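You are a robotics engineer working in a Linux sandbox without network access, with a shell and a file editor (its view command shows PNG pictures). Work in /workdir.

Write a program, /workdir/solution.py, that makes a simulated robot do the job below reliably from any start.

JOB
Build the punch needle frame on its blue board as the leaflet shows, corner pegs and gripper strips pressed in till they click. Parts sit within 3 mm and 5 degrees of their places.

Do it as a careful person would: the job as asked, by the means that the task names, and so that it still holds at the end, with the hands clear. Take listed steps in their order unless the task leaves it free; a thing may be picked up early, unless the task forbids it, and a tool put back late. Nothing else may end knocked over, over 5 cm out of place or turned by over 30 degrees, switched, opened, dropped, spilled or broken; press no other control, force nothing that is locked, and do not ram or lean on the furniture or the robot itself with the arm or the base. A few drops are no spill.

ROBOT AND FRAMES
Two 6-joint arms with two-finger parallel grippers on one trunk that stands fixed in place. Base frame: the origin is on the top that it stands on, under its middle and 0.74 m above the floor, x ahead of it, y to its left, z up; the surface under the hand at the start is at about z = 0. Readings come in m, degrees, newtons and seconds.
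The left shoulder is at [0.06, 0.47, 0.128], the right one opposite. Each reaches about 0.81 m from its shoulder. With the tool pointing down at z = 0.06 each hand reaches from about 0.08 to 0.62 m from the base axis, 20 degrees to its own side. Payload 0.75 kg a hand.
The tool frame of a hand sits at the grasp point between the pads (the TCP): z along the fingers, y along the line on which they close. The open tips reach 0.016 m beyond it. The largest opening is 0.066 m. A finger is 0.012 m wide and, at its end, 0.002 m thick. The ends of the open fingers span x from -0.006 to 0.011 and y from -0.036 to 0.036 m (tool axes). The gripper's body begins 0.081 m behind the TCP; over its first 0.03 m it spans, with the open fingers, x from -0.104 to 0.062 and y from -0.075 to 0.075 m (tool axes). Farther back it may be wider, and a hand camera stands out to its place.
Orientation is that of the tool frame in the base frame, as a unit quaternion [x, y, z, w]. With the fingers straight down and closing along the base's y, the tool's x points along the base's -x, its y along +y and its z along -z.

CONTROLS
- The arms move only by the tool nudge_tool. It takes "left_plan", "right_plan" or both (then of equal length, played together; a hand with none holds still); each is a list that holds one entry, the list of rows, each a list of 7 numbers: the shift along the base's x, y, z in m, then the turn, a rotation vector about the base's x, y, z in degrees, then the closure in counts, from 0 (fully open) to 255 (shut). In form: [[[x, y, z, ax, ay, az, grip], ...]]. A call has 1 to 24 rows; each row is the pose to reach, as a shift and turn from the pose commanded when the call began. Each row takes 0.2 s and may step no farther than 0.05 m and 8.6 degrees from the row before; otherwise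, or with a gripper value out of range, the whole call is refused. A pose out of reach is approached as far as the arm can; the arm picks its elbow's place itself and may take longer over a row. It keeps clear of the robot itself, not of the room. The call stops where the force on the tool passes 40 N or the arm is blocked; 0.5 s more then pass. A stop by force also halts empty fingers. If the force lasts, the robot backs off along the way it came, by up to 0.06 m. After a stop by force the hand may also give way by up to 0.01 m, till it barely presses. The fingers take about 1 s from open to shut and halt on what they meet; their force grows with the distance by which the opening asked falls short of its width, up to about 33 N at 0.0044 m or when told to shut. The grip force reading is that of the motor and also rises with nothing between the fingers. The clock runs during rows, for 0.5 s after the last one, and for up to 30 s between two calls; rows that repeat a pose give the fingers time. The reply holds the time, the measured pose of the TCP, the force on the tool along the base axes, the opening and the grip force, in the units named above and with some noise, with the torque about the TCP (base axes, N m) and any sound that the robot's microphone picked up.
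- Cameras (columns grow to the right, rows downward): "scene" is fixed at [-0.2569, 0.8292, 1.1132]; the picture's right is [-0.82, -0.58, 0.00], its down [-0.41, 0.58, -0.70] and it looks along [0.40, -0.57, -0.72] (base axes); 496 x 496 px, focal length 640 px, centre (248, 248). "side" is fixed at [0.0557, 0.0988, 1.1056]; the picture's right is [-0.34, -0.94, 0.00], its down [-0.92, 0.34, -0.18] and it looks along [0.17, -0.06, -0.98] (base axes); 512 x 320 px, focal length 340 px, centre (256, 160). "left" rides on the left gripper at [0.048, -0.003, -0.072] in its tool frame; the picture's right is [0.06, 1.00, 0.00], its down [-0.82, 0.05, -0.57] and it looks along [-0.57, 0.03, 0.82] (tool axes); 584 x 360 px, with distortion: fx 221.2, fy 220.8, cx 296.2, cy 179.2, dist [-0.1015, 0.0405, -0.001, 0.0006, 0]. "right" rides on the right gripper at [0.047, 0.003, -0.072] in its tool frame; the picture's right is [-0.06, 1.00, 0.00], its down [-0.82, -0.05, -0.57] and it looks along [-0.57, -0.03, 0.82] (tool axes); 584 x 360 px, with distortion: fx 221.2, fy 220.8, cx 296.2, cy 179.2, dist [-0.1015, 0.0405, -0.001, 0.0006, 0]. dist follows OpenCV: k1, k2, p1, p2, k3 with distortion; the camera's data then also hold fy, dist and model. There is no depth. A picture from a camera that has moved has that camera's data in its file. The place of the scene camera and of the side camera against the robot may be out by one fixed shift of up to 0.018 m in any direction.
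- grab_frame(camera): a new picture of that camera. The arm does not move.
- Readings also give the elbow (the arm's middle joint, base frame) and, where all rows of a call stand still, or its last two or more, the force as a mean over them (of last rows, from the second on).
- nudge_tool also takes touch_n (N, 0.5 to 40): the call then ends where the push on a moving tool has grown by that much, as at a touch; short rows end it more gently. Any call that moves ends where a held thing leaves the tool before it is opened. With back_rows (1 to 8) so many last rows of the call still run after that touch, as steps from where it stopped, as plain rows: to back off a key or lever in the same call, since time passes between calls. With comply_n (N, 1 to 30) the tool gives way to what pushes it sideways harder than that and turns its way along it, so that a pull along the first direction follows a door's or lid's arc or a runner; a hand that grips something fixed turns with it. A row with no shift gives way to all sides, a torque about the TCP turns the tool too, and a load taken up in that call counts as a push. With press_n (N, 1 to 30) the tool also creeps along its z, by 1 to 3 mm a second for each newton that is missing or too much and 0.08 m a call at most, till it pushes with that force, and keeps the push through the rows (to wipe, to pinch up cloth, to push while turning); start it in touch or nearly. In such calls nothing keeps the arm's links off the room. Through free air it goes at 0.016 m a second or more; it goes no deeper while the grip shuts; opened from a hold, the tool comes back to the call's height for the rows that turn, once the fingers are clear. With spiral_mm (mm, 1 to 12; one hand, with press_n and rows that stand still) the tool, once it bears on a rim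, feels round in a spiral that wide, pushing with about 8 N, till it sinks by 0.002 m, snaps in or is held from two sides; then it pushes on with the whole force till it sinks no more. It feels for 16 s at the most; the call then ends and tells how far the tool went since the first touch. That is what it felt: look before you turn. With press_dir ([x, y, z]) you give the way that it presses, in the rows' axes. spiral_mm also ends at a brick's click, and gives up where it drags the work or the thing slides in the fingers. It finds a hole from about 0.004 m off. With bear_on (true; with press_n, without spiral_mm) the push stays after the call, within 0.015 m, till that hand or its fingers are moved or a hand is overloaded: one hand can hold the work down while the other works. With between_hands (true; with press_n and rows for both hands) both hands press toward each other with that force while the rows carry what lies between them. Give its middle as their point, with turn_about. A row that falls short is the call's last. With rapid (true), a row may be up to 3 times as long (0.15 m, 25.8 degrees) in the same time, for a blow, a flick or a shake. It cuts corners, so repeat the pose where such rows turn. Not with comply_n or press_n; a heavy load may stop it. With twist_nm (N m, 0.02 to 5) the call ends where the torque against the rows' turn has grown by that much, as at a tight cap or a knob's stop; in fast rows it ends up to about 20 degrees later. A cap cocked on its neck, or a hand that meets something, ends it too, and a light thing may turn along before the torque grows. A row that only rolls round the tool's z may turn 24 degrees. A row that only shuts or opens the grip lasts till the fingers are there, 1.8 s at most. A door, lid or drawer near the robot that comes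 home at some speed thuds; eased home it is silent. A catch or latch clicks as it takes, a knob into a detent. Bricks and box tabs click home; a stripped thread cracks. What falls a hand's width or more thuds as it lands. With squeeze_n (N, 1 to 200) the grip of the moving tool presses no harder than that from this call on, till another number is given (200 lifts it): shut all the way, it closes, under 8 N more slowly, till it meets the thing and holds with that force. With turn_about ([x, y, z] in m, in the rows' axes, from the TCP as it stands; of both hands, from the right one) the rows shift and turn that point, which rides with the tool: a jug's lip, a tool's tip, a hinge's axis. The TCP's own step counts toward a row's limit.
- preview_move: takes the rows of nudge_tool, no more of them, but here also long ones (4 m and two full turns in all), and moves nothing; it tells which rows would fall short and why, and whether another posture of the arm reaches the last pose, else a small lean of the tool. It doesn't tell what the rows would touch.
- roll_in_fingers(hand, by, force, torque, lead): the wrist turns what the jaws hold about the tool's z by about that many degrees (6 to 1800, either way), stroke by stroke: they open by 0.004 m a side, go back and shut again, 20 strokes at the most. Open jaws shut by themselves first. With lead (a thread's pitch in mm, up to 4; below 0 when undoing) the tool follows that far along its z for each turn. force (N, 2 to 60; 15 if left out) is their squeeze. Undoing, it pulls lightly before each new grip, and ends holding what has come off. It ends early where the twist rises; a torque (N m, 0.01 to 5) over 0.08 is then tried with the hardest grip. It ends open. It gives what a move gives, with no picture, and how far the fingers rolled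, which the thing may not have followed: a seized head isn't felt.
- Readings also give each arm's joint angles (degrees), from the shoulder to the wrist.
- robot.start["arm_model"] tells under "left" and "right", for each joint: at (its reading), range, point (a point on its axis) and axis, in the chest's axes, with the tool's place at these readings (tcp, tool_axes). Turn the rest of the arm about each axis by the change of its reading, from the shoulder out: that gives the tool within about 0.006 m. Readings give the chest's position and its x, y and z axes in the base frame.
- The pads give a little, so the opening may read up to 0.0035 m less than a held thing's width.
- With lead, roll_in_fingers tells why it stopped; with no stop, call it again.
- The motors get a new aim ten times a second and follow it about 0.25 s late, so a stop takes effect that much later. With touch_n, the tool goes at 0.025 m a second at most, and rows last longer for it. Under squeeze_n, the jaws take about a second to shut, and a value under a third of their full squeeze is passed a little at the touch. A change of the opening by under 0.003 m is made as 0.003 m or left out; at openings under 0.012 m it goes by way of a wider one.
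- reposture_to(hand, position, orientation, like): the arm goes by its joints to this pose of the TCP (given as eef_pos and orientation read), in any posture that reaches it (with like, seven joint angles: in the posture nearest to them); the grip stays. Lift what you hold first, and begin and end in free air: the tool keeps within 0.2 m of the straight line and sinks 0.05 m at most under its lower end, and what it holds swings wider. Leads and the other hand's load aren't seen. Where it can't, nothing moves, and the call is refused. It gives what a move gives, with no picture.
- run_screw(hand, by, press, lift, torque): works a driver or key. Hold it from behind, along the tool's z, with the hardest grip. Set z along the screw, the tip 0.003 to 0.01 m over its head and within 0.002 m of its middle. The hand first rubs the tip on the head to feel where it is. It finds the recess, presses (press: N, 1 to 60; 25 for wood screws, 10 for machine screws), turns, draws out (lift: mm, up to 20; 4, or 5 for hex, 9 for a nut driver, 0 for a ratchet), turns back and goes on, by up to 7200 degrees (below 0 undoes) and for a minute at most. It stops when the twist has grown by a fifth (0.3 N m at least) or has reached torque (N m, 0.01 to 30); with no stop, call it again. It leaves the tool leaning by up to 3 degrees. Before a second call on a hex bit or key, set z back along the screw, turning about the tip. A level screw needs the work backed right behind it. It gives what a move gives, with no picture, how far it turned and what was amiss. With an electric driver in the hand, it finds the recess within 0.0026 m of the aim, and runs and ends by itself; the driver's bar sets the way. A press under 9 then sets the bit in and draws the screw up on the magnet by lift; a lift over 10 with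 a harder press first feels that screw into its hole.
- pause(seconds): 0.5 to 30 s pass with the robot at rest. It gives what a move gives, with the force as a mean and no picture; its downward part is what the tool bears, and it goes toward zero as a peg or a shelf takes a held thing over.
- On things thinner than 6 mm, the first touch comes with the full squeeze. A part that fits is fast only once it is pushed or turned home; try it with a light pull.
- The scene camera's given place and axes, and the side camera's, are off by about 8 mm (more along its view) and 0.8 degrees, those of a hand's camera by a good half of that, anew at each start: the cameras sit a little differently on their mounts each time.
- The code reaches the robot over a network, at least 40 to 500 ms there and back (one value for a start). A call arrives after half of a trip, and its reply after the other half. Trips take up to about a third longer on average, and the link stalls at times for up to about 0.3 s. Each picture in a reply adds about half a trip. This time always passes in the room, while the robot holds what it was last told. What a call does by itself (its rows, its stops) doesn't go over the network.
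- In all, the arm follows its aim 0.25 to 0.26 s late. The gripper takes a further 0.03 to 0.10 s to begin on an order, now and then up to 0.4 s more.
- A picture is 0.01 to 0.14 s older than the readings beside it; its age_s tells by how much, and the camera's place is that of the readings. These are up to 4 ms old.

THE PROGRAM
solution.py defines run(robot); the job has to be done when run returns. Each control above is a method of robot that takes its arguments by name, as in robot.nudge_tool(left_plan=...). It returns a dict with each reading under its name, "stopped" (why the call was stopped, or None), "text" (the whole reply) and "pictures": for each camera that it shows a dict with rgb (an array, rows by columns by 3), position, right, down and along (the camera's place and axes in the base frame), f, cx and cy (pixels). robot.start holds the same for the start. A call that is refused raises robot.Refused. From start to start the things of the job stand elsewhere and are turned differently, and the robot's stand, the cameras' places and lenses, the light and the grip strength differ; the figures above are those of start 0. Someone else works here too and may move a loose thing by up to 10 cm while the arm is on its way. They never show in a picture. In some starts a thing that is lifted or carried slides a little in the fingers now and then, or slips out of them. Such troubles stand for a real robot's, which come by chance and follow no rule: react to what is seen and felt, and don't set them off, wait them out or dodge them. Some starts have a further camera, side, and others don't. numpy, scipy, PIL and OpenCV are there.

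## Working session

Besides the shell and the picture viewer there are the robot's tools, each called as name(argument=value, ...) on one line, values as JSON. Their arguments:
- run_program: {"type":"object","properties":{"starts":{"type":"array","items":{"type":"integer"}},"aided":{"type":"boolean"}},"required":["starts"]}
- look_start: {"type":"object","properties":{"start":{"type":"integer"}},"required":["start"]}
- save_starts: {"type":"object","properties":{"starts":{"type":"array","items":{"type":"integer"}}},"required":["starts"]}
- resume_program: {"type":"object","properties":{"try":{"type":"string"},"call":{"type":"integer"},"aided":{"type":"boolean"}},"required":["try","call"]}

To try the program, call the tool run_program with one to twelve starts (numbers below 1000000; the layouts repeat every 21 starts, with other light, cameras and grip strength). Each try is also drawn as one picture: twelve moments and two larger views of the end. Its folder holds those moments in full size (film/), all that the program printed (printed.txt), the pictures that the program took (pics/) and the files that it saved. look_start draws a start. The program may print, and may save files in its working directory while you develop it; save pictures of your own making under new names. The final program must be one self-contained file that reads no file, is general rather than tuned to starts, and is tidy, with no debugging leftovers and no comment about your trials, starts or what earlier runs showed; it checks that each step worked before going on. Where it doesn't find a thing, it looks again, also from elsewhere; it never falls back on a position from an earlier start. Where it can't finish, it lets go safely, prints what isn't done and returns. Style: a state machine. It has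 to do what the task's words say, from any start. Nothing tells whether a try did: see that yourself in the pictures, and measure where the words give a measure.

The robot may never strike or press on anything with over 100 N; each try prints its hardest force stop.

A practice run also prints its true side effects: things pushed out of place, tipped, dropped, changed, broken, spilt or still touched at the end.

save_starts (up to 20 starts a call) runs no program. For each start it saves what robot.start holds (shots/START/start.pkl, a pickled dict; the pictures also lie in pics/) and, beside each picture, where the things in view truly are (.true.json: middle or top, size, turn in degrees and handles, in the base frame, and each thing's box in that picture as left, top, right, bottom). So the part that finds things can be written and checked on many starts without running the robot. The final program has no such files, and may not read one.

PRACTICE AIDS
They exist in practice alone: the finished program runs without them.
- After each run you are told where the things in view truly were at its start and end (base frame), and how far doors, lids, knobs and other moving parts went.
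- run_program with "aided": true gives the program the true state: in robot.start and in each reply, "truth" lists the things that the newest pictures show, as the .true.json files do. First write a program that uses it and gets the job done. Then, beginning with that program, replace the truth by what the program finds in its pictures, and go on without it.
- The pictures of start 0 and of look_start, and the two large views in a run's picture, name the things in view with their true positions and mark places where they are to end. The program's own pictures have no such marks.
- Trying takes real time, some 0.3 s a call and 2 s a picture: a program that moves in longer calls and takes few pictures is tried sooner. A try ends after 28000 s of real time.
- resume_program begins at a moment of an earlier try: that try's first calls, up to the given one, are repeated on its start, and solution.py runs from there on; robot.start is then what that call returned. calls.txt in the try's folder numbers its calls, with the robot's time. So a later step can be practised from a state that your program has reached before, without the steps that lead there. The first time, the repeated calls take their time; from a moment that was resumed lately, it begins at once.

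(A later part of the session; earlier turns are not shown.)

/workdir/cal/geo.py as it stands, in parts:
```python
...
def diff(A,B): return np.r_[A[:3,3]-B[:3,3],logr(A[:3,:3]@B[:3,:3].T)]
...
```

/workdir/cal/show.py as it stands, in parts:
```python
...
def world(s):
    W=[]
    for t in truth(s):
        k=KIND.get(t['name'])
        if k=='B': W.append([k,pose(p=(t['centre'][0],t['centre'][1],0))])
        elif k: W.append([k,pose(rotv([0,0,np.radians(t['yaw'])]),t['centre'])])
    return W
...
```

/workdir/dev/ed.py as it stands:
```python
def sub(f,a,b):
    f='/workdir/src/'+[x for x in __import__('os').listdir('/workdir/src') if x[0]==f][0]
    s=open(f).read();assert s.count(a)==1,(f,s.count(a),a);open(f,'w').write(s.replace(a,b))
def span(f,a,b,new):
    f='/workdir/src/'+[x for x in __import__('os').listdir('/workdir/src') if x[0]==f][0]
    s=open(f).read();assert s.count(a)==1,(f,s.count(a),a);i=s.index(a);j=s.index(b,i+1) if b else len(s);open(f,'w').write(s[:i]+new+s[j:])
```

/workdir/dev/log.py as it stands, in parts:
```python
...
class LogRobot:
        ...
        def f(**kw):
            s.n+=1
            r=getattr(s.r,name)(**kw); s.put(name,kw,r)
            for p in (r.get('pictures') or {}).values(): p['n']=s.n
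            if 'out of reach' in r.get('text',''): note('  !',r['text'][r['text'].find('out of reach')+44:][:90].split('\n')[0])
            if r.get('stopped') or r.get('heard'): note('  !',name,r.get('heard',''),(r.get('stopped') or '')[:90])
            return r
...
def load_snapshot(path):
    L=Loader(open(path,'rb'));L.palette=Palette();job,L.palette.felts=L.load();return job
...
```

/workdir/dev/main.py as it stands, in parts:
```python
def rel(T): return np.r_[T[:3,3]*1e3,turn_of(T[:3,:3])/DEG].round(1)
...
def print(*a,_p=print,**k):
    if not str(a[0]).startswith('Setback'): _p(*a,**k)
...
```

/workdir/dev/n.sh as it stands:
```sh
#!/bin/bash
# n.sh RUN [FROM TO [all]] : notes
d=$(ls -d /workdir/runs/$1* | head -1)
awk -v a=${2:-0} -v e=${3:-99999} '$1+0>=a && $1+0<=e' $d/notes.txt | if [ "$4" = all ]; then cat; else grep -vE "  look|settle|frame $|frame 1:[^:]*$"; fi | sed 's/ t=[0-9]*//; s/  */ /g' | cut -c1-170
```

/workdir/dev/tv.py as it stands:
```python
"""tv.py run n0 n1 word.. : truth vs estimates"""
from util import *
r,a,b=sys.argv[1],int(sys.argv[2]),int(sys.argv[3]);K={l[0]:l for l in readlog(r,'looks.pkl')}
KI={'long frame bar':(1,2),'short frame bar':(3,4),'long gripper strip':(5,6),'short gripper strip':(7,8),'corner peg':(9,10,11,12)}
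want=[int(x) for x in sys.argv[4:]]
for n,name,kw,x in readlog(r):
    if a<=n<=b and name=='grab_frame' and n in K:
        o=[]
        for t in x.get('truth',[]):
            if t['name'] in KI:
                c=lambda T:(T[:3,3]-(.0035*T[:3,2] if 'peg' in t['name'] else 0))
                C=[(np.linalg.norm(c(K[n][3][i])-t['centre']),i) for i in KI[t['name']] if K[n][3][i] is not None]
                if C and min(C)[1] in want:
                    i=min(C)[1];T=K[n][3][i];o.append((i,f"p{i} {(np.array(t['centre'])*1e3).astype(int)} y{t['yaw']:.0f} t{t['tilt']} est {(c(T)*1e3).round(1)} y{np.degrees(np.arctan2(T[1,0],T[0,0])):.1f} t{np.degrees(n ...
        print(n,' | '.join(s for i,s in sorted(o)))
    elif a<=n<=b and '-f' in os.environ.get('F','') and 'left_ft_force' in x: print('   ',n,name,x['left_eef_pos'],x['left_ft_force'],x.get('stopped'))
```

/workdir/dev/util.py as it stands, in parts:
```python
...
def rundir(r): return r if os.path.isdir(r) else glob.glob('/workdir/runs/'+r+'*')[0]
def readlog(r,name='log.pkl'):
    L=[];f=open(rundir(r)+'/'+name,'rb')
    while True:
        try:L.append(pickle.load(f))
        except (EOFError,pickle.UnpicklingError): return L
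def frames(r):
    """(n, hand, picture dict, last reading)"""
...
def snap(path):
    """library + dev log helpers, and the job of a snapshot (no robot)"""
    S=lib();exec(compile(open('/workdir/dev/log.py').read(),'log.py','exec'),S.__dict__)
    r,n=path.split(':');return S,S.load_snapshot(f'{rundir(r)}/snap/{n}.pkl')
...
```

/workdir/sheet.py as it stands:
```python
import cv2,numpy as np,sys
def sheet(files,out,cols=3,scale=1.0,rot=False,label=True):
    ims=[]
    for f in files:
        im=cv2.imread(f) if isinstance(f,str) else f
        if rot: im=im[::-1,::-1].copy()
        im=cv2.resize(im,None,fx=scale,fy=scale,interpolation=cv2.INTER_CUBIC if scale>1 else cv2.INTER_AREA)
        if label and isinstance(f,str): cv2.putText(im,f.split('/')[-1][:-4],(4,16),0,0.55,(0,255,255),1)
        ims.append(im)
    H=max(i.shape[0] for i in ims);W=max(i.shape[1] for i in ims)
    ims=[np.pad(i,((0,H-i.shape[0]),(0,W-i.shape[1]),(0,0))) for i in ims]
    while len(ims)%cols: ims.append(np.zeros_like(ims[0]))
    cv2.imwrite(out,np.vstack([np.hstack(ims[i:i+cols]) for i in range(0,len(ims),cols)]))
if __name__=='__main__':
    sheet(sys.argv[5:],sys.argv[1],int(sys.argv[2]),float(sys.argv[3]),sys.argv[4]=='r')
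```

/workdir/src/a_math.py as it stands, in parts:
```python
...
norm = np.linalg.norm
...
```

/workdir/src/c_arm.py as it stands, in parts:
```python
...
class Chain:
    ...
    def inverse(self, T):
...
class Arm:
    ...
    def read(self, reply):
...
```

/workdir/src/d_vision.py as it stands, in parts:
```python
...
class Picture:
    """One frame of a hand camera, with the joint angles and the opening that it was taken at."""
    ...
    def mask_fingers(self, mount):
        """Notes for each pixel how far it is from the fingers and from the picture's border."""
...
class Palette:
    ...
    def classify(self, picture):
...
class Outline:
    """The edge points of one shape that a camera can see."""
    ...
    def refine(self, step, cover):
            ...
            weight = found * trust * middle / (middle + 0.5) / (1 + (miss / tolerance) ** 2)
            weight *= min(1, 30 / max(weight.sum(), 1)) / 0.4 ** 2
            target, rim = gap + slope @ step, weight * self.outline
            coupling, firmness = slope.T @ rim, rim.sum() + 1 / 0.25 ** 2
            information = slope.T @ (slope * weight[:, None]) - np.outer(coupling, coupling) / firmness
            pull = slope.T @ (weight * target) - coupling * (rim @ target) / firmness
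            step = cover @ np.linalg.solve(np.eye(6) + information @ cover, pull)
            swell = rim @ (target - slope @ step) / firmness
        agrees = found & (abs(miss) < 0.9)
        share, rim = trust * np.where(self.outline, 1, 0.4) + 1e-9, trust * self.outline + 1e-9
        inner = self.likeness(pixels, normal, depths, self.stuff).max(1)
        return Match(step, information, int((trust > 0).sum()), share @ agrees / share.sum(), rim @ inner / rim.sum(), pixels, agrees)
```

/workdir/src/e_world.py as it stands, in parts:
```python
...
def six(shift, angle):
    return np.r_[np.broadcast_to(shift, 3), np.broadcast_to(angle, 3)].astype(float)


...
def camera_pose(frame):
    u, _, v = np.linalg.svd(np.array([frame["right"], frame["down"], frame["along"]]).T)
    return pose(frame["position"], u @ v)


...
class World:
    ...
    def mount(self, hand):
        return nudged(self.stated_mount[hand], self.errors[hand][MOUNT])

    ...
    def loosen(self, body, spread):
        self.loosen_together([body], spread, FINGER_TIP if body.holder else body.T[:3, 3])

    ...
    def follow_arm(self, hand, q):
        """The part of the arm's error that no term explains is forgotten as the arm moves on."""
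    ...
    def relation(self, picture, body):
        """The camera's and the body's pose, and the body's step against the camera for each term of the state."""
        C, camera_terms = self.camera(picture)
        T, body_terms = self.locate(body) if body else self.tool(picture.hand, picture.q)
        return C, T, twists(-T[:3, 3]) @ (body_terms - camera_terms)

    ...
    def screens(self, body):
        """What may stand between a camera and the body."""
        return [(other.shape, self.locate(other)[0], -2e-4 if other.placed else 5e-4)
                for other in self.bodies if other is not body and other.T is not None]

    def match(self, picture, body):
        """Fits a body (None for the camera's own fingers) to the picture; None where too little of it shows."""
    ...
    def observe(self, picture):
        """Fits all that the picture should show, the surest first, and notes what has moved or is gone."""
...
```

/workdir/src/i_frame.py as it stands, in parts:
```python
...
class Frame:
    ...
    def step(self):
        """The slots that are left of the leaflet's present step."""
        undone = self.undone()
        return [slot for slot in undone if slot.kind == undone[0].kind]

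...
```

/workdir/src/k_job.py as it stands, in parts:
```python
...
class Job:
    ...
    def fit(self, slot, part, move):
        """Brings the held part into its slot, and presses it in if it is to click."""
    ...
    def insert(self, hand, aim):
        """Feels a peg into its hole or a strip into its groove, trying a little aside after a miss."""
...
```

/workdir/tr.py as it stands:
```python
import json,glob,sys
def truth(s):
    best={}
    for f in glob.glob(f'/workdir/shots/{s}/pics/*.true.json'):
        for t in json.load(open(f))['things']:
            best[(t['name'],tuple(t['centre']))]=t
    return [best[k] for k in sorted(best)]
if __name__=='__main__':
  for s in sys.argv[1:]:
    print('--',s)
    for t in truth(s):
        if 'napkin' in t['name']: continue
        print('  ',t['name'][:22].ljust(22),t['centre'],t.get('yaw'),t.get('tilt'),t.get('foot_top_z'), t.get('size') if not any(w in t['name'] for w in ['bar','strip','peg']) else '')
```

```bash
cd /workdir && dev/n.sh 033_start106 990 1506
```

```text
993 ribbing 28.7 (0)
993 ribbing 0.0 (0)
993 ribbing 0.0 (0)
993 ribbing 2.1 (0)
993 EXAMINE p6
996 ribbing 27.1 (0)
996 ribbing 0.0 (0)
996 ribbing 0.0 (0)
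996 ribbing 1.5 (0)
996 PICK p5 [right c3.8 o32 g[0. 0. 1.] at]
1011 take w12.2 [-0.9 0. 1.3 0. 0.2 0. ] (11)
1014 FIT s8 p5 [right c1.3 o32 g[-0.5 -0. 3. ] at[0.22 0.12 0.03]]
1042 sink True [[1.1, 1.5, -1.8], [1.1, 1.4, -3.4]] F[ -3. -11. 3.] (14)
1045 push False -0.7/13/7 0.0/7/10 0.0/5/10 drift [-0.3 0.2]
1050 frame 1:[0.2 0.3 0.2] 8:[1.4 0.1 1.5]
1050 PRESS s8
1066 ! nudge_tool snap 
1067 push True -1.5/5/1 -0.2/11/1 0.0/15/2 0.1/19/1 -1.1/21/2 0.2/-1/2 drift [-0.1 0.1]
1071 frame 1:[0.2 0.3 0.1] 8:[0.3 0.2 0.3]C
1071 PICK p6 [left c5.6 o32 g[20. 0. 1.] at]
1084 take w12.2 [ 0.6 0. -0.6 0. 0.2 0. ] (9)
1087 FIT s9 p6 [left c3.2 o32 g[20.6 -0.1 0.6] at[0.38 0.13 0.03]]
1107 sink True [[-0.1, -2.0, -3.2], [-0.0, -2.0, -4.3]] F[-3. 3. 1.] (8)
1110 push False -0.4/5/3 -1.0/8/1 -0.2/1/2 drift [ 1.5 -1.4]
1115 PICK p6 [left c3.3 o32 g[0. 0. 1.] at]
1126 take w12.7 [ 0.4 0. -0.8 0. 0.1 0. ] (8)
1129 FIT s9 p6 [left c1.2 o32 g[ 0.5 -0. 0.6] at[0.38 0.13 0.03]]
1147 sink True [[-0.9, 0.2, -3.7], [-1.4, 0.2, -2.0]] F[-2. 3. 4.] (5)
1150 push False -0.8/9/6 -0.5/13/4 0.1/-1/0 drift [ 1.3 -0.1]
1155 frame 1:[0.2 0.4 0.1] 9:[1.1 0.9 1.5]
1155 PRESS s9
1173 ! nudge_tool snap 
1174 push True -0.1/14/1 0.0/14/2 -0.1/20/4 -0.1/23/3 -1.9/21/4 0.0/4/5 drift [-0. -1.]
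1178 frame 1:[0.3 0.4 0.1] 9:[0.1 0.1 0.1]C
1178 EXAMINE p7
1183 ribbing 30.5 (0)
1183 ribbing 0.0 (0)
1183 ribbing 0.0 (0)
1183 ribbing 1.5 (0)
1183 EXAMINE p8
1188 ribbing 1.2 (0)
1188 ribbing 0.0 (0)
1188 ribbing 0.0 (0)
1188 ribbing 0.0 (0)
1194 ribbing 0.8 (0)
1194 ribbing 2.2 (0)
1194 ribbing 0.0 (0)
1194 ribbing 0.0 (0)
1200 CHECK p8
1204 EXAMINE p8
1207 CHECK p8
1210 EXAMINE p8
1213 ribbing 1.0 (0)
1213 ribbing 0.0 (0)
1213 ribbing 0.0 (0)
1213 ribbing 17.2 (0)
1213 PICK p8 [right c0.2 o30 g[-43. -2. 0.] at]
1227 take w12.2 [-0.7 0. 1.7 0. 0. 0. ] (9)
1230 HAND_OVER p8 [left c0.3 o30 g[0. 0. 1.] at[ 0.29 -0.07 0.08]]
1248 take w12.7 [-0.6 0. -0.5 0. -0.3 0. ] (9)
1256 FIT s10 p8 [left c0.2 o32 g[4.5 0.1 5.3] at[0.3 0.23 0.03]]
1277 sink True [[-2.7, 2.0, -0.8], [-2.6, 1.7, -7.4]] F[-1. 2. 1.] (5)
1280 push False -1.1/12/1 -0.2/15/2 0.1/1/0 drift [ 0. -0.2]
1285 PICK p7 [right c1.7 o32 g[0. 0. 1.] at]
1301 take w12.2 [-0.1 0. 1.6 0. 0.1 0. ] (11)
1304 FIT s11 p7 [right c1.0 o32 g[-0.4 -0.1 2.5] at[0.3 0.03 0.03]]
1323 sink True [[0.4, -0.0, -3.3], [0.4, -0.4, -4.5]] F[-5. -9. 1.] (7)
1326 push False -0.9/15/10 0.0/14/1 0.4/-2/4 drift [-0.3 -0.8]
1331 frame 1:[0.4 0.3 0. ] 11:[0.2 0.7 1.4]
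1331 PRESS s11
1349 ! nudge_tool snap 
1350 push True -0.5/2/1 -1.0/10/2 -0.1/18/3 0.0/18/0 -0.1/21/2 -0.9/22/1 0.7/-2/4 drift [0.7 0.1]
1354 frame 1:[0.4 0.3 0. ] 11:[0.1 0.1 0. ]C
1354 PICK p8 [left c1.6 o22 g[0. 0. 1.] at]
1365 PICK p8 [left c1.3 o32 g[0. 0. 1.] at]
1382 take w12.7 [-0.1 0. 1.5 0. -0.1 0. ] (13)
1385 FIT s10 p8 [left c0.3 o32 g[ 0.1 -0.1 3.6] at[0.3 0.23 0.03]]
1412 sink True [[0.1, 0.3, -7.1], [0.1, -0.6, -2.4]] F[-2. 2. 4.] (14)
1415 push False 0.0/7/2 -0.3/18/2 0.2/-0/2 drift [ 0.3 -0.2]
1420 frame 1:[0.3 0.3 0.1] 10:[0.7 0.5 3.8]
1420 PRESS s10
1436 ! nudge_tool stopped in row 4 (left hand): the force on the tool passed its limit at 41 N (the readings
1437 push False -1.2/12/1 -0.1/20/1 0.0/24/1 0.1/28/0 0.0/32/0 0.0/34/2 0.5/2/1 -0.1/-1/2 drift [1. 0.2]
1441 PICK p8 [left c1.4 o32 g[0. 0. 1.] at]
1453 take w12.7 [-0.1 0. -0.1 0. 0.4 0. ] (9)
1456 FIT s10 p8 [left c0.7 o32 g[0.4 0. 1.4] at[0.3 0.23 0.03]]
1472 sink True [[0.3, -0.7, -3.5], [0.3, -0.9, -2.6]] F[-4. 3. 1.] (4)
1475 push False -0.5/16/1 -0.5/18/1 0.3/1/1 drift [0.3 0.3]
1480 frame 1:[0.2 0.3 0.1] 10:[1.1 0.4 0.4]
1480 PRESS s10
1494 ! nudge_tool snap 
1495 push True -0.8/12/1 -0.2/16/3 -0.2/22/1 -1.0/27/1 0.2/1/1 drift [-0.4 0.3]
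1499 frame 1:[0.2 0.3 0.1] 10:[0.1 0.2 0.1]C
1499 INSPECT
1505 FINISH
1506 END cpu 98 setbacks 4
```

```bash
cd /workdir/dev && python3 tv.py 033_start106 1085 1165 2 1 6 | cut -c1-260; python3 tv.py 033_start106 1255 1290 3 4 8 | cut -c1-260;  python3 tv.py 033_start106 1385 1445 3 4 8 | cut -c1-260
```

```text
1087 p1 [219 125  20] y92 t0 est [222.  125.1  19.8] y91.7 t0.0 | p2 [378 129  20] y-88 t0 est [382.2 130.1  19.8] y91.8 t0.2 | p6 [ 276 -137   67] y-90 t1 est [ 279.3 -136.9   65.8] y90.4 t0.4
1090 p1 [219 125  20] y92 t0 est [222.1 125.   19.8] y91.7 t0.0 | p2 [378 129  20] y-88 t0 est [382.3 129.6  19.8] y91.7 t0.2 | p6 [378 198  76] y-88 t1 est [381.8 198.5  74.1] y91.8 t0.6
1093 p1 [219 125  20] y92 t0 est [222.  125.   19.8] y91.7 t0.0 | p2 [378 129  20] y-88 t0 est [382.2 129.6  19.8] y91.7 t0.2 | p6 [379  81  72] y-88 t0 est [382.4  84.4  66.1] y91.6 t0.5
1096 p1 [219 125  20] y92 t0 est [222.  125.   19.8] y91.7 t0.0 | p2 [378 129  20] y-88 t0 est [382.2 129.6  19.8] y91.7 t0.2 | p6 [378 128  65] y-88 t1 est [381.7 131.7  59.1] y91.8 t0.4
1099 p1 [219 125  20] y92 t0 est [221.9 124.9  19.8] y91.7 t0.0 | p2 [378 129  20] y-88 t0 est [382.2 129.6  19.8] y91.7 t0.2 | p6 [378 127  50] y-88 t1 est [381.8 130.4  44.7] y91.5 t0.4
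1107 p1 [219 125  20] y92 t0 est [221.9 124.8  19.8] y91.7 t0.0 | p2 [378 129  20] y-88 t0 est [382.2 129.5  19.8] y91.7 t0.2 | p6 [379 125  39] y-88 t2 est [382.2 128.5  34.4] y91.8 t0.7
1115 p1 [219 125  20] y92 t0 est [221.9 124.4  19.8] y91.7 t0.0 | p2 [379 129  20] y-88 t0 est [382.2 129.   19.8] y91.7 t0.2 | p6 [379 124  37] y-88 t2 est [382.6 124.6  32.7] y91.9 t0.6
1118 p1 [219 125  20] y92 t0 est [222.  124.2  19.8] y91.7 t0.0 | p2 [379 129  20] y-88 t0 est [382.3 128.9  19.8] y91.8 t0.2 | p6 [379 124  37] y-88 t2 est [382.6 124.8  33.1] y91.9 t1.5
1122 p1 [219 125  20] y92 t0 est [221.9 124.1  19.8] y91.7 t0.0 | p2 [379 129  20] y-88 t0 est [382.2 128.8  19.8] y91.8 t0.2 | p6 [379 124  37] y-88 t2 est [382.6 124.5  34.2] y92.0 t2.0
1129 p1 [218 125  20] y92 t0 est [221.9 124.   19.8] y91.8 t0.0 | p2 [378 129  20] y-88 t0 est [382.1 128.8  19.8] y91.8 t0.2 | p6 [379 124  74] y-87 t1 est [382.6 125.2  71.2] y92.4 t1.9
1133 p1 [218 125  20] y92 t0 est [221.9 124.3  19.8] y91.7 t0.0 | p2 [378 129  20] y-88 t0 est [382.1 128.9  19.8] y91.8 t0.2 | p6 [379  61  69] y92 t1 est [382.7  58.3  67.2] y-88.1 t0.3
1136 p1 [218 125  20] y92 t0 est [221.9 124.2  19.8] y91.7 t0.0 | p2 [378 129  20] y-88 t0 est [382.1 128.8  19.8] y91.8 t0.2 | p6 [377 180  73] y92 t1 est [380.7 177.7  69.9] y-87.9 t1.0
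1139 p1 [218 125  20] y92 t0 est [221.8 124.2  19.8] y91.7 t0.0 | p2 [378 129  20] y-88 t0 est [382.1 128.9  19.8] y91.8 t0.2 | p6 [376 131  63] y91 t1 est [380.1 128.4  60.2] y-88.6 t0.1
1142 p1 [218 125  20] y92 t0 est [221.8 124.2  19.8] y91.7 t0.0 | p2 [378 129  20] y-88 t0 est [382.1 128.9  19.8] y91.8 t0.2 | p6 [378 132  45] y92 t2 est [382.1 129.3  41.6] y-88.4 t0.6
1147 p1 [218 125  20] y92 t0 est [221.8 124.2  19.8] y91.8 t0.0 | p2 [378 129  20] y-88 t0 est [382.  128.9  19.8] y91.8 t0.2 | p6 [376 132  38] y92 t1 est [379.9 129.1  35.6] y-88.0 t0.8
1155 p1 [218 125  20] y92 t0 est [221.6 124.3  19.8] y91.9 t0.0 | p2 [378 129  20] y-88 t0 est [381.8 129.2  19.8] y91.9 t0.2 | p6 [377 132  38] y92 t1 est [381.3 130.3  33.3] y-87.7 t0.9
1158 p1 [218 125  20] y92 t0 est [221.8 124.4  19.8] y91.8 t0.0 | p2 [378 129  20] y-88 t0 est [382.  129.1  19.8] y91.8 t0.2 | p6 [377 132  38] y92 t1 est [380.4 133.4  33.8] y-87.4 t0.8
1163 p1 [218 125  20] y92 t0 est [221.8 124.4  19.8] y91.8 t0.0 | p2 [378 129  20] y-88 t0 est [382.  129.1  19.8] y91.9 t0.2 | p6 [377 132  38] y92 t1 est [380.5 133.5  34.3] y-87.3 t0.5
1263 p3 [295 227  20] y2 t0 est [299.  227.3  20. ] y-178.4 t0.4 | p4 [302  27  20] y-178 t0 est [305.6  26.8  20.5] y-178.7 t0.7 | p8 [360 229  72] y1 t0 est [368.8 229.9  67.9] y-178.5 t0.5
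1266 p3 [295 227  20] y2 t0 est [297.7 226.9  20.1] y-178.5 t0.0 | p4 [302  27  20] y-178 t0 est [305.6  26.8  20.5] y-178.6 t0.7 | p8 [242 225  73] y2 t0 est [251.2 225.7  67.9] y-178.2 t0.5
1269 p3 [295 227  20] y2 t0 est [297.8 226.9  20.1] y-178.5 t0.1 | p4 [302  27  20] y-178 t0 est [305.6  26.8  20.5] y-178.6 t0.7 | p8 [287 228  67] y2 t0 est [298.7 228.8  60.3] y-178.2 t0.9
1272 p3 [295 227  20] y2 t0 est [297.9 227.   20.2] y-178.5 t0.1 | p4 [302  27  20] y-178 t0 est [305.6  26.8  20.5] y-178.7 t0.7 | p8 [286 227  48] y1 t1 est [298.  227.4  42.2] y-179.0 t0.5
1277 p3 [295 227  20] y2 t0 est [297.9 227.   20.2] y-178.5 t0.1 | p4 [302  27  20] y-178 t0 est [305.6  26.8  20.5] y-178.6 t0.7 | p8 [284 228  40] y1 t1 est [295.1 228.7  34. ] y-178.6 t3.9
1285 p3 [295 227  20] y2 t0 est [298.3 227.   20.2] y-178.5 t0.1 | p4 [302  27  20] y-178 t0 est [305.8  26.7  20.5] y-178.7 t0.7 | p8 [284 227  37] y1 t2 est [293.6 227.2  31.2] y-179.0 t5.3
1290 p3 [295 227  20] y2 t0 est [298.4 227.   20.1] y-178.6 t0.0 | p4 [302  27  20] y-178 t0 est [305.3  26.8  20.2] y-178.8 t0.6 | p8 [284 227  37] y1 t2 est [293.6 227.2  31.2] y-179.1 t5.3
1385 p3 [295 226  20] y1 t0 est [298.9 226.1  19.8] y-178.7 t0.2 | p4 [301  26  20] y-178 t0 est [304.6  25.6  19.9] y-178.7 t0.4 | p8 [285 225  73] y1 t2 est [289.4 224.3  71.2] y-179.1 t2.1
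1389 p3 [295 226  20] y1 t0 est [298.9 226.1  19.8] y-178.7 t0.2 | p4 [301  26  20] y-178 t0 est [304.7  25.6  19.9] y-178.7 t0.4 | p8 [364 225  71] y-179 t0 est [369.1 224.9  68.7] y1.5 t0.5
1392 p3 [295 226  20] y1 t0 est [295.7 225.9  22.3] y-178.6 t0.2 | p4 [301  26  20] y-178 t0 est [304.7  25.6  20. ] y-178.7 t0.3 | p8 [242 225  69] y-179 t0 est [248.2 224.8  67.7] y1.1 t0.3
1395 p3 [295 226  20] y1 t0 est [295.9 226.   22.2] y-178.6 t0.3 | p4 [301  26  20] y-178 t0 est [304.7  25.6  20. ] y-178.7 t0.3 | p8 [291 229  66] y-179 t1 est [295.6 228.8  64.8] y1.3 t0.3
1398 p3 [295 226  20] y1 t0 est [295.9 226.   21.8] y-178.6 t0.4 | p4 [301  26  20] y-178 t0 est [304.7  25.6  20. ] y-178.7 t0.4 | p8 [291 225  46] y-179 t1 est [295.6 224.6  44.9] y1.3 t0.4
1412 p3 [295 226  20] y1 t0 est [295.9 225.9  21.6] y-178.6 t0.4 | p4 [301  26  20] y-178 t0 est [304.7  25.6  20. ] y-178.7 t0.4 | p8 [291 226  37] y-178 t2 est [295.7 225.7  35. ] y1.9 t2.3
1420 p3 [295 226  20] y1 t0 est [296.  225.7  21.6] y-178.6 t0.4 | p4 [301  26  20] y-178 t0 est [304.7  25.4  20. ] y-178.7 t0.3 | p8 [291 226  37] y-178 t2 est [296.6 225.5  34.4] y1.7 t2.3
1423 p3 [295 226  20] y1 t0 est [299.1 225.9  20. ] y-178.5 t0.1 | p4 [301  26  20] y-178 t0 est [304.3  25.5  20. ] y-178.8 t0.3 | p8 [291 226  37] y-178 t2 est [295.4 225.4  35.7] y1.7 t2.3
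1428 p3 [295 226  20] y1 t0 est [299.  225.9  19.9] y-178.5 t0.1 | p4 [301  26  20] y-178 t0 est [304.3  25.6  20. ] y-178.8 t0.3 | p8 [291 226  37] y-178 t2 est [295.3 225.4  35.7] y1.8 t2.3
1441 p3 [295 226  20] y1 t0 est [299.  225.7  19.9] y-178.6 t0.1 | p4 [301  26  20] y-178 t0 est [304.2  25.5  20. ] y-178.8 t0.3 | p8 [292 225  37] y-179 t2 est [295.5 225.3  35.6] y1.8 t2.3
1444 p3 [295 226  20] y1 t0 est [299.1 225.7  19.9] y-178.6 t0.1 | p4 [301  26  20] y-178 t0 est [304.3  25.5  20. ] y-178.8 t0.3 | p8 [292 225  37] y-179 t2 est [295.7 225.3  35.7] y1.7 t2.4
```

```bash
cd /workdir/dev && ./n.sh 033_start106 1084 1100 all | grep look; ./n.sh 033_start106 1240 1275 all | grep look; python3 lk.py 033_start106 1090 1093 1099 1260 1263 1272 -s 2.4 -c 170,0,420,360
```

```text
1087 look l 0:1.00 4:0.94 1:1.00 7:0.98 6h:0.99
1090 look l 0:1.00 6h:1.00 1:0.80 2:1.00 3:0.93 11:1.00
1093 look l 6h:1.00 0:1.00 4:0.52 1:0.92 2:0.96 3:0.81 9:1.00
1096 look l 0:1.00 1:0.49 2:1.00 5:1.00 9:0.89 6h:0.96
1099 look l 0:1.00 2:1.00 9:0.81 6h:0.99
1243 look l 8h:0.98 0:0.98
1252 look r 0:0.99 10:1.00 1:1.00 4:0.97 5:1.00 3:0.85 11:1.00 8h:0.95
1254 look l 0:0.93 8h:0.97
1263 look l 2:0.98 3:0.94 6:0.95 8h:0.99
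1266 look l 0:1.00 1:0.92 4:0.94 2:1.00 5:1.00 3:0.92 9:0.88 8h:0.96
1269 look l 3:0.98 8h:0.90
1272 look l 8h:0.89 0:1.00 9:0.93 3:0.99
```

View /workdir/v/a.png

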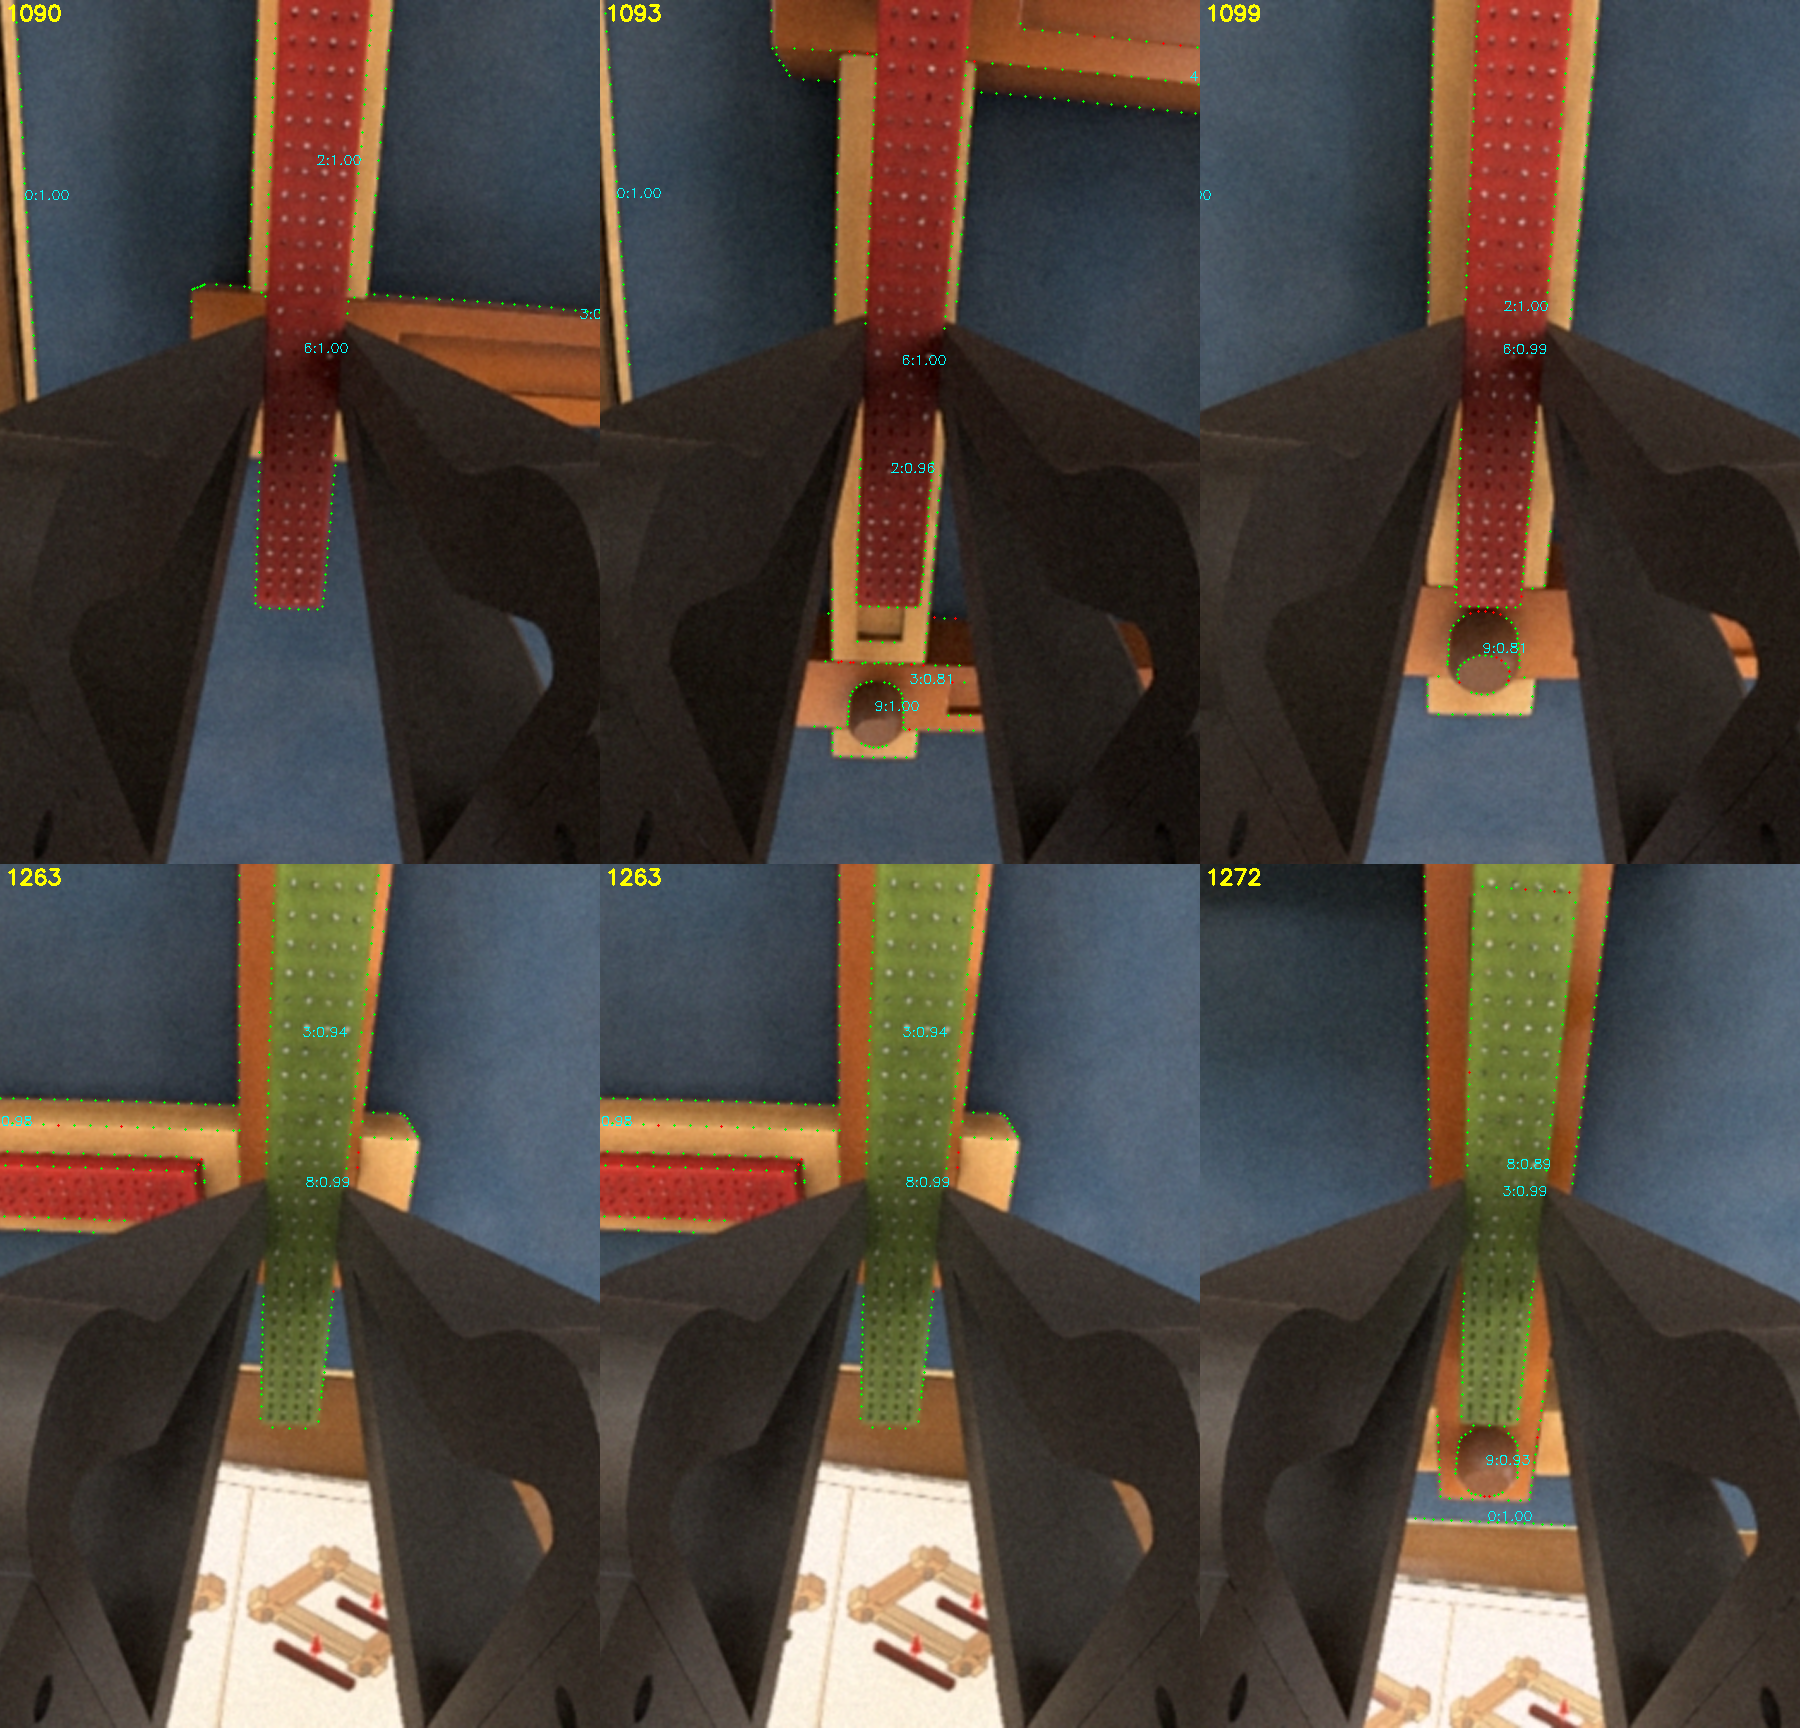

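```bash
cd /workdir/dev && cat > t17.py <<'EOF'
from util import *
import sys
F={n:p for n,h,p,_ in frames(sys.argv[1])}
def edges(rgb,rows,g,x0=240,x1=360):
    im=cv2.GaussianBlur((rgb.astype('f4')+4)**g,(0,0),.6)
    W=[]
    for r in rows:
        line=im[r-1:r+2,x0:x1].mean(0); raw=rgb[r-1:r+2,x0:x1].astype(float).mean(0)
        ch=(raw[:,0]/(raw[:,1]+5)>2.6) if sys.argv[2]=='r' else (raw[:,1]>raw[:,0])&(raw[:,1]>1.4*raw[:,2])
        ch=cv2.morphologyEx(ch.astype('u1')[None],cv2.MORPH_CLOSE,np.ones((1,7)))[0]
        i=np.nonzero(ch)[0]
        d=np.r_[0,np.linalg.norm(line[2:]-line[:-2],axis=1),0];o=[]
        for e in (i[0],i[-1]):
            k=e-3+d[e-3:e+4].argmax();o.append(x0+k+.5*(d[k-1]-d[k+1])/(d[k-1]-2*d[k]+d[k+1]))
        W.append(o)
    return np.mean(W,0)
for n in map(int,sys.argv[3:]):
    print(n,[f"{g}: {edges(F[n]['rgb'],range(40,100,3),g).round(2)} {np.diff(edges(F[n]['rgb'],range(40,100,3),g))[0]:.2f}" for g in (.5,1,1.5,2.2,3)])
EOF
python3 t17.py 033_start106 r 1087 1090 1093 1096 1099; python3 t17.py 033_start106 g 1254 1263 1266 1269 1272
```

```text
1087 ['0.5: [282.51 319.04] 36.53', '1: [282.54 318.91] 36.37', '1.5: [282.63 318.8 ] 36.17', '2.2: [282.81 318.67] 35.85', '3: [283.03 318.53] 35.50']
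1090 ['0.5: [282.84 318.24] 35.40', '1: [282.74 318.32] 35.59', '1.5: [282.64 318.39] 35.74', '2.2: [282.55 318.42] 35.87', '3: [282.5  318.42] 35.91']
1093 ['0.5: [282.84 318.34] 35.49', '1: [282.77 318.43] 35.66', '1.5: [282.7  318.49] 35.79', '2.2: [282.63 318.52] 35.88', '3: [282.6  318.48] 35.88']
1096 ['0.5: [283.05 318.08] 35.04', '1: [282.98 318.38] 35.40', '1.5: [282.93 318.45] 35.52', '2.2: [282.89 318.49] 35.60', '3: [282.89 318.46] 35.57']
1099 ['0.5: [282.5  319.01] 36.51', '1: [282.48 319.11] 36.63', '1.5: [282.46 319.19] 36.73', '2.2: [282.4  319.23] 36.83', '3: [282.4 318.9] 36.50']
1254 ['0.5: [281.48 319.55] 38.07', '1: [281.37 319.65] 38.28', '1.5: [281.26 319.71] 38.45', '2.2: [281.19 319.76] 38.57', '3: [281.18 319.78] 38.61']
1263 ['0.5: [282.37 319.69] 37.31', '1: [282.25 319.99] 37.74', '1.5: [282.14 320.07] 37.93', '2.2: [282.   320.19] 38.18', '3: [281.85 320.32] 38.47']
1266 ['0.5: [282.26 320.24] 37.99', '1: [282.26 320.26] 38.00', '1.5: [282.27 320.3 ] 38.02', '2.2: [282.67 320.39] 37.72', '3: [282.77 320.55] 37.78']
1269 ['0.5: [282.25 319.99] 37.74', '1: [281.94 320.01] 38.08', '1.5: [281.71 320.07] 38.35', '2.2: [281.48 320.16] 38.68', '3: [281.3  320.29] 38.99']
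1272 ['0.5: [281.41 321.  ] 39.60', '1: [281.48 320.95] 39.46', '1.5: [281.57 320.89] 39.31', '2.2: [281.69 320.8 ] 39.11', '3: [281.82 320.29] 38.47']
```

```bash
cd /workdir/dev && cat > rp.py <<'EOF'
"""replay of looks from a snapshot"""
from util import *
def picture(S,job,fr,last):
    n,h,p=fr;hand=job.hands[h]
    for x in job.hands.values():
        x.arm.read(last);job.world.follow_arm(x.name,x.arm.q)
    q=hand.arm.chain.inverse(S.camera_pose(p)@S.inverse(job.world.stated_mount[h]))
    pic=S.Picture(p,h,q,hand.arm.width);job.palette.classify(pic);return pic
def looks(run,n0,n1,S=None,job=None):
    if job is None: S,job=snap(f'{run}:{n0}')
    for n,h,p,last in frames(run):
        if n0<n<=n1: yield S,job,n,picture(S,job,(n,h,p),last)
EOF
cat > t18.py <<'EOF'
from rp import *
run,n0,n1,bi=sys.argv[1],*map(int,sys.argv[2:5])
for S,job,n,pic in looks(run,n0,n1):
    w=job.world;b=w.bodies[bi];pic.mask_fingers(w.mount(pic.hand));w.follow_arm(pic.hand,pic.q)
    m=w.match(pic,b);P=w.P;w.loosen(b,S.SLIPPED);m2=w.match(pic,b);w.P=P
    w.observe(pic)
    print(n,[f'e{m.edges:.2f} f{m.fill:.2f} n{m.count} {(m.step[:3]*1e3).round(1)}' for m in (m,m2) if m],S.rel(b.T)[:3], (np.sqrt(np.diag(w.P)[b.slot])*1e3).round(2))
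EOF
export OMP_NUM_THREADS=1; python3 t18.py 033_start106 1087 1107 6;  python3 t18.py 033_start106 1256 1277 8
```

```text
Traceback (most recent call last):
  File "/workdir/dev/t18.py", line 7, in <module>
    print(n,[f'e{m.edges:.2f} f{m.fill:.2f} n{m.count} {(m.step[:3]*1e3).round(1)}' for m in (m,m2) if m],S.rel(b.T)[:3], (np.sqrt(np.diag(w.P)[b.slot])*1e3).round(2))
                                                                                                          ^^^^^
AttributeError: module 'sol' has no attribute 'rel'
Traceback (most recent call last):
  File "/workdir/dev/t18.py", line 7, in <module>
    print(n,[f'e{m.edges:.2f} f{m.fill:.2f} n{m.count} {(m.step[:3]*1e3).round(1)}' for m in (m,m2) if m],S.rel(b.T)[:3], (np.sqrt(np.diag(w.P)[b.slot])*1e3).round(2))
                                                                                                          ^^^^^
AttributeError: module 'sol' has no attribute 'rel'
```

```bash
cd /workdir/dev && sed -i 's/S.rel(b.T)\[:3\]/(b.T[:3,3]*1e3).round(1)/' t18.py; export OMP_NUM_THREADS=1; python3 t18.py 033_start106 1087 1107 6;  python3 t18.py 033_start106 1256 1277 8
```

```text
1090 ['e1.00 f0.79 n87 [ 0.  -0.  -0.7]', 'e1.00 f0.85 n87 [-0.1  1.4 -4.4]'] [23.1  0.  22. ] [0.38 0.13 0.41 8.94 6.59 2.65]
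1093 ['e0.95 f0.49 n88 [-0.7 -1.   0.2]', 'e1.00 f0.71 n88 [-0.1  3.  -3.7]'] [22.9  0.  22.2] [0.37 0.11 0.38 8.51 5.96 2.51]
1096 ['e0.86 f0.85 n89 [ 0.   0.2 -0.3]', 'e0.95 f0.92 n89 [-0.2  2.8 -3.7]'] [22.6  0.  22.5] [0.36 0.11 0.36 8.17 5.44 2.42]
1099 ['e1.00 f0.94 n89 [ 0. -0. -0.]', 'e1.00 f0.95 n89 [ 0.   0.8 -0.4]'] [22.6 -0.  22.5] [0.35 0.1  0.34 7.83 5.1  2.32]
1107 ['e0.96 f0.95 n89 [ 0.  -0.2 -0.2]', 'e0.97 f0.95 n89 [-0.  -0.6 -0.8]'] [22.6 -0.  22.6] [0.34 0.1  0.33 7.6  4.81 2.26]
1263 ['e0.99 f0.99 n81 [-0.2  0.1 -1.2]', 'e0.92 f0.99 n81 [-2.   0.  -2.5]'] [-1.   0.2 21.8] [ 1.35  0.16  0.94 18.82 10.13  1.57]
1266 ['e0.96 f0.95 n81 [ 0.5 -0.  -0.7]', 'e0.99 f0.98 n81 [ 1.6 -0.1 -1.4]'] [-1.7  0.2 22.3] [ 1.15  0.14  0.81 18.3   8.43  1.36]
1269 ['e0.87 f0.98 n85 [ 0.1 -0.  -0.4]', 'e0.94 f0.99 n85 [-1.  -0.  -1.6]'] [-3.6  0.3 25.6] [ 0.19  0.21  0.6  24.3   9.22  2.07]
1272 ['e0.89 f1.00 n86 [-0.1  0.1  1.3]', 'e0.93 f1.00 n86 [-0.2  0.1  2.6]'] [-3.5  0.4 24.4] [ 0.14  0.17  0.44 20.95  6.43  1.62]
1277 ['e0.80 f0.99 n88 [-0.1  0.   0.4]', 'e0.87 f1.00 n88 [-0.2 -0.   1.5]'] [-3.5  0.4 24. ] [ 0.12  0.15  0.37 19.46  5.21  1.44]
```

```bash
cd /workdir/dev && cp -r ../src /tmp/src_bak4 && cat > t19.py <<'EOF'
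"""replay many stretches; statistics of tight matches"""
from rp import *
import collections,time
st=collections.defaultdict(list)
for run in sys.argv[1:]:
    S=lib();exec(compile(open('/workdir/dev/log.py').read(),'log.py','exec'),S.__dict__)
    K={l[0]:l for l in readlog(run,'looks.pkl')};FR=frames(run)
    sn=sorted(int(os.path.basename(f)[:-4]) for f in glob.glob(rundir(run)+'/snap/*.pkl'))[1:]
    for n0 in sn:
        nxt=[f for f in FR if f[0]>n0][:1]
        if not nxt: continue
        job=S.load_snapshot(f'{rundir(run)}/snap/{n0}.pkl');n,h,p,last=nxt[0]
        pic=picture(S,job,(n,h,p),last);w=job.world;w.follow_arm(pic.hand,pic.q);pic.mask_fingers(w.mount(pic.hand))
        for b in w.bodies:
            if b.T is None: continue
            P=w.P;w.loosen(b,S.six(.001,.01));C,T,H=w.relation(pic,b);cover=H@w.P@H.T+S.MODEL_ERROR;w.P=P
            o=S.Outline(pic,C,b.shape,T,w.screens(b))
            if o.count<30: continue
            m=o.fit(cover,w.rng)
            if m.edges>.6: st[b.kind+('h' if b.holder else '')].append((m.edges,m.fill,*o.dbg))
for k,v in sorted(st.items()):
    v=np.array(v);print(f'{k:14s} n{len(v):4d} edges {v[:,0].mean():.3f} fill {v[:,1].mean():.2f} p10 {np.percentile(v[:,1],10):.2f} swell {v[:,2].mean():+.3f} sd {v[:,2].std():.3f} res {v[:,3].mean():.3f}')
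EOF
python3 - <<'EOF'
import sys;sys.path.insert(0,'/workdir/dev')
from ed import *
sub('d',"        agrees = found & (abs(miss) < 0.9)\n","        agrees = found & (abs(miss) < 0.9)\n        self.dbg = swell, np.median(abs(miss[found])) if found.any() else 1\n")
EOF
export OMP_NUM_THREADS=1; time python3 t19.py 033_start106 033_start110 033_start108 033_start105
```

```text
board          n  99 edges 0.990 fill 0.94 p10 0.87 swell -0.008 sd 0.038 res 0.084
long bar       n 153 edges 0.977 fill 0.77 p10 0.53 swell -0.025 sd 0.117 res 0.152
long barh      n   9 edges 0.979 fill 0.91 p10 0.88 swell -0.011 sd 0.085 res 0.144
long strip     n  52 edges 0.952 fill 0.90 p10 0.75 swell -0.027 sd 0.264 res 0.168
long striph    n   3 edges 0.967 fill 0.88 p10 0.83 swell -0.319 sd 0.138 res 0.205
peg            n  36 edges 0.912 fill 0.88 p10 0.82 swell -0.090 sd 0.105 res 0.220
pegh           n   9 edges 0.928 fill 0.88 p10 0.81 swell -0.066 sd 0.161 res 0.208
short bar      n 108 edges 0.948 fill 0.73 p10 0.47 swell +0.003 sd 0.154 res 0.199
short barh     n  48 edges 0.931 fill 0.43 p10 0.30 swell -0.060 sd 0.078 res 0.175
short strip    n  48 edges 0.899 fill 0.83 p10 0.67 swell -0.207 sd 0.304 res 0.220
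short striph   n   5 edges 0.950 fill 0.94 p10 0.85 swell -0.146 sd 0.137 res 0.254
real	0m29.320s
user	0m28.732s
sys	0m0.528s
```

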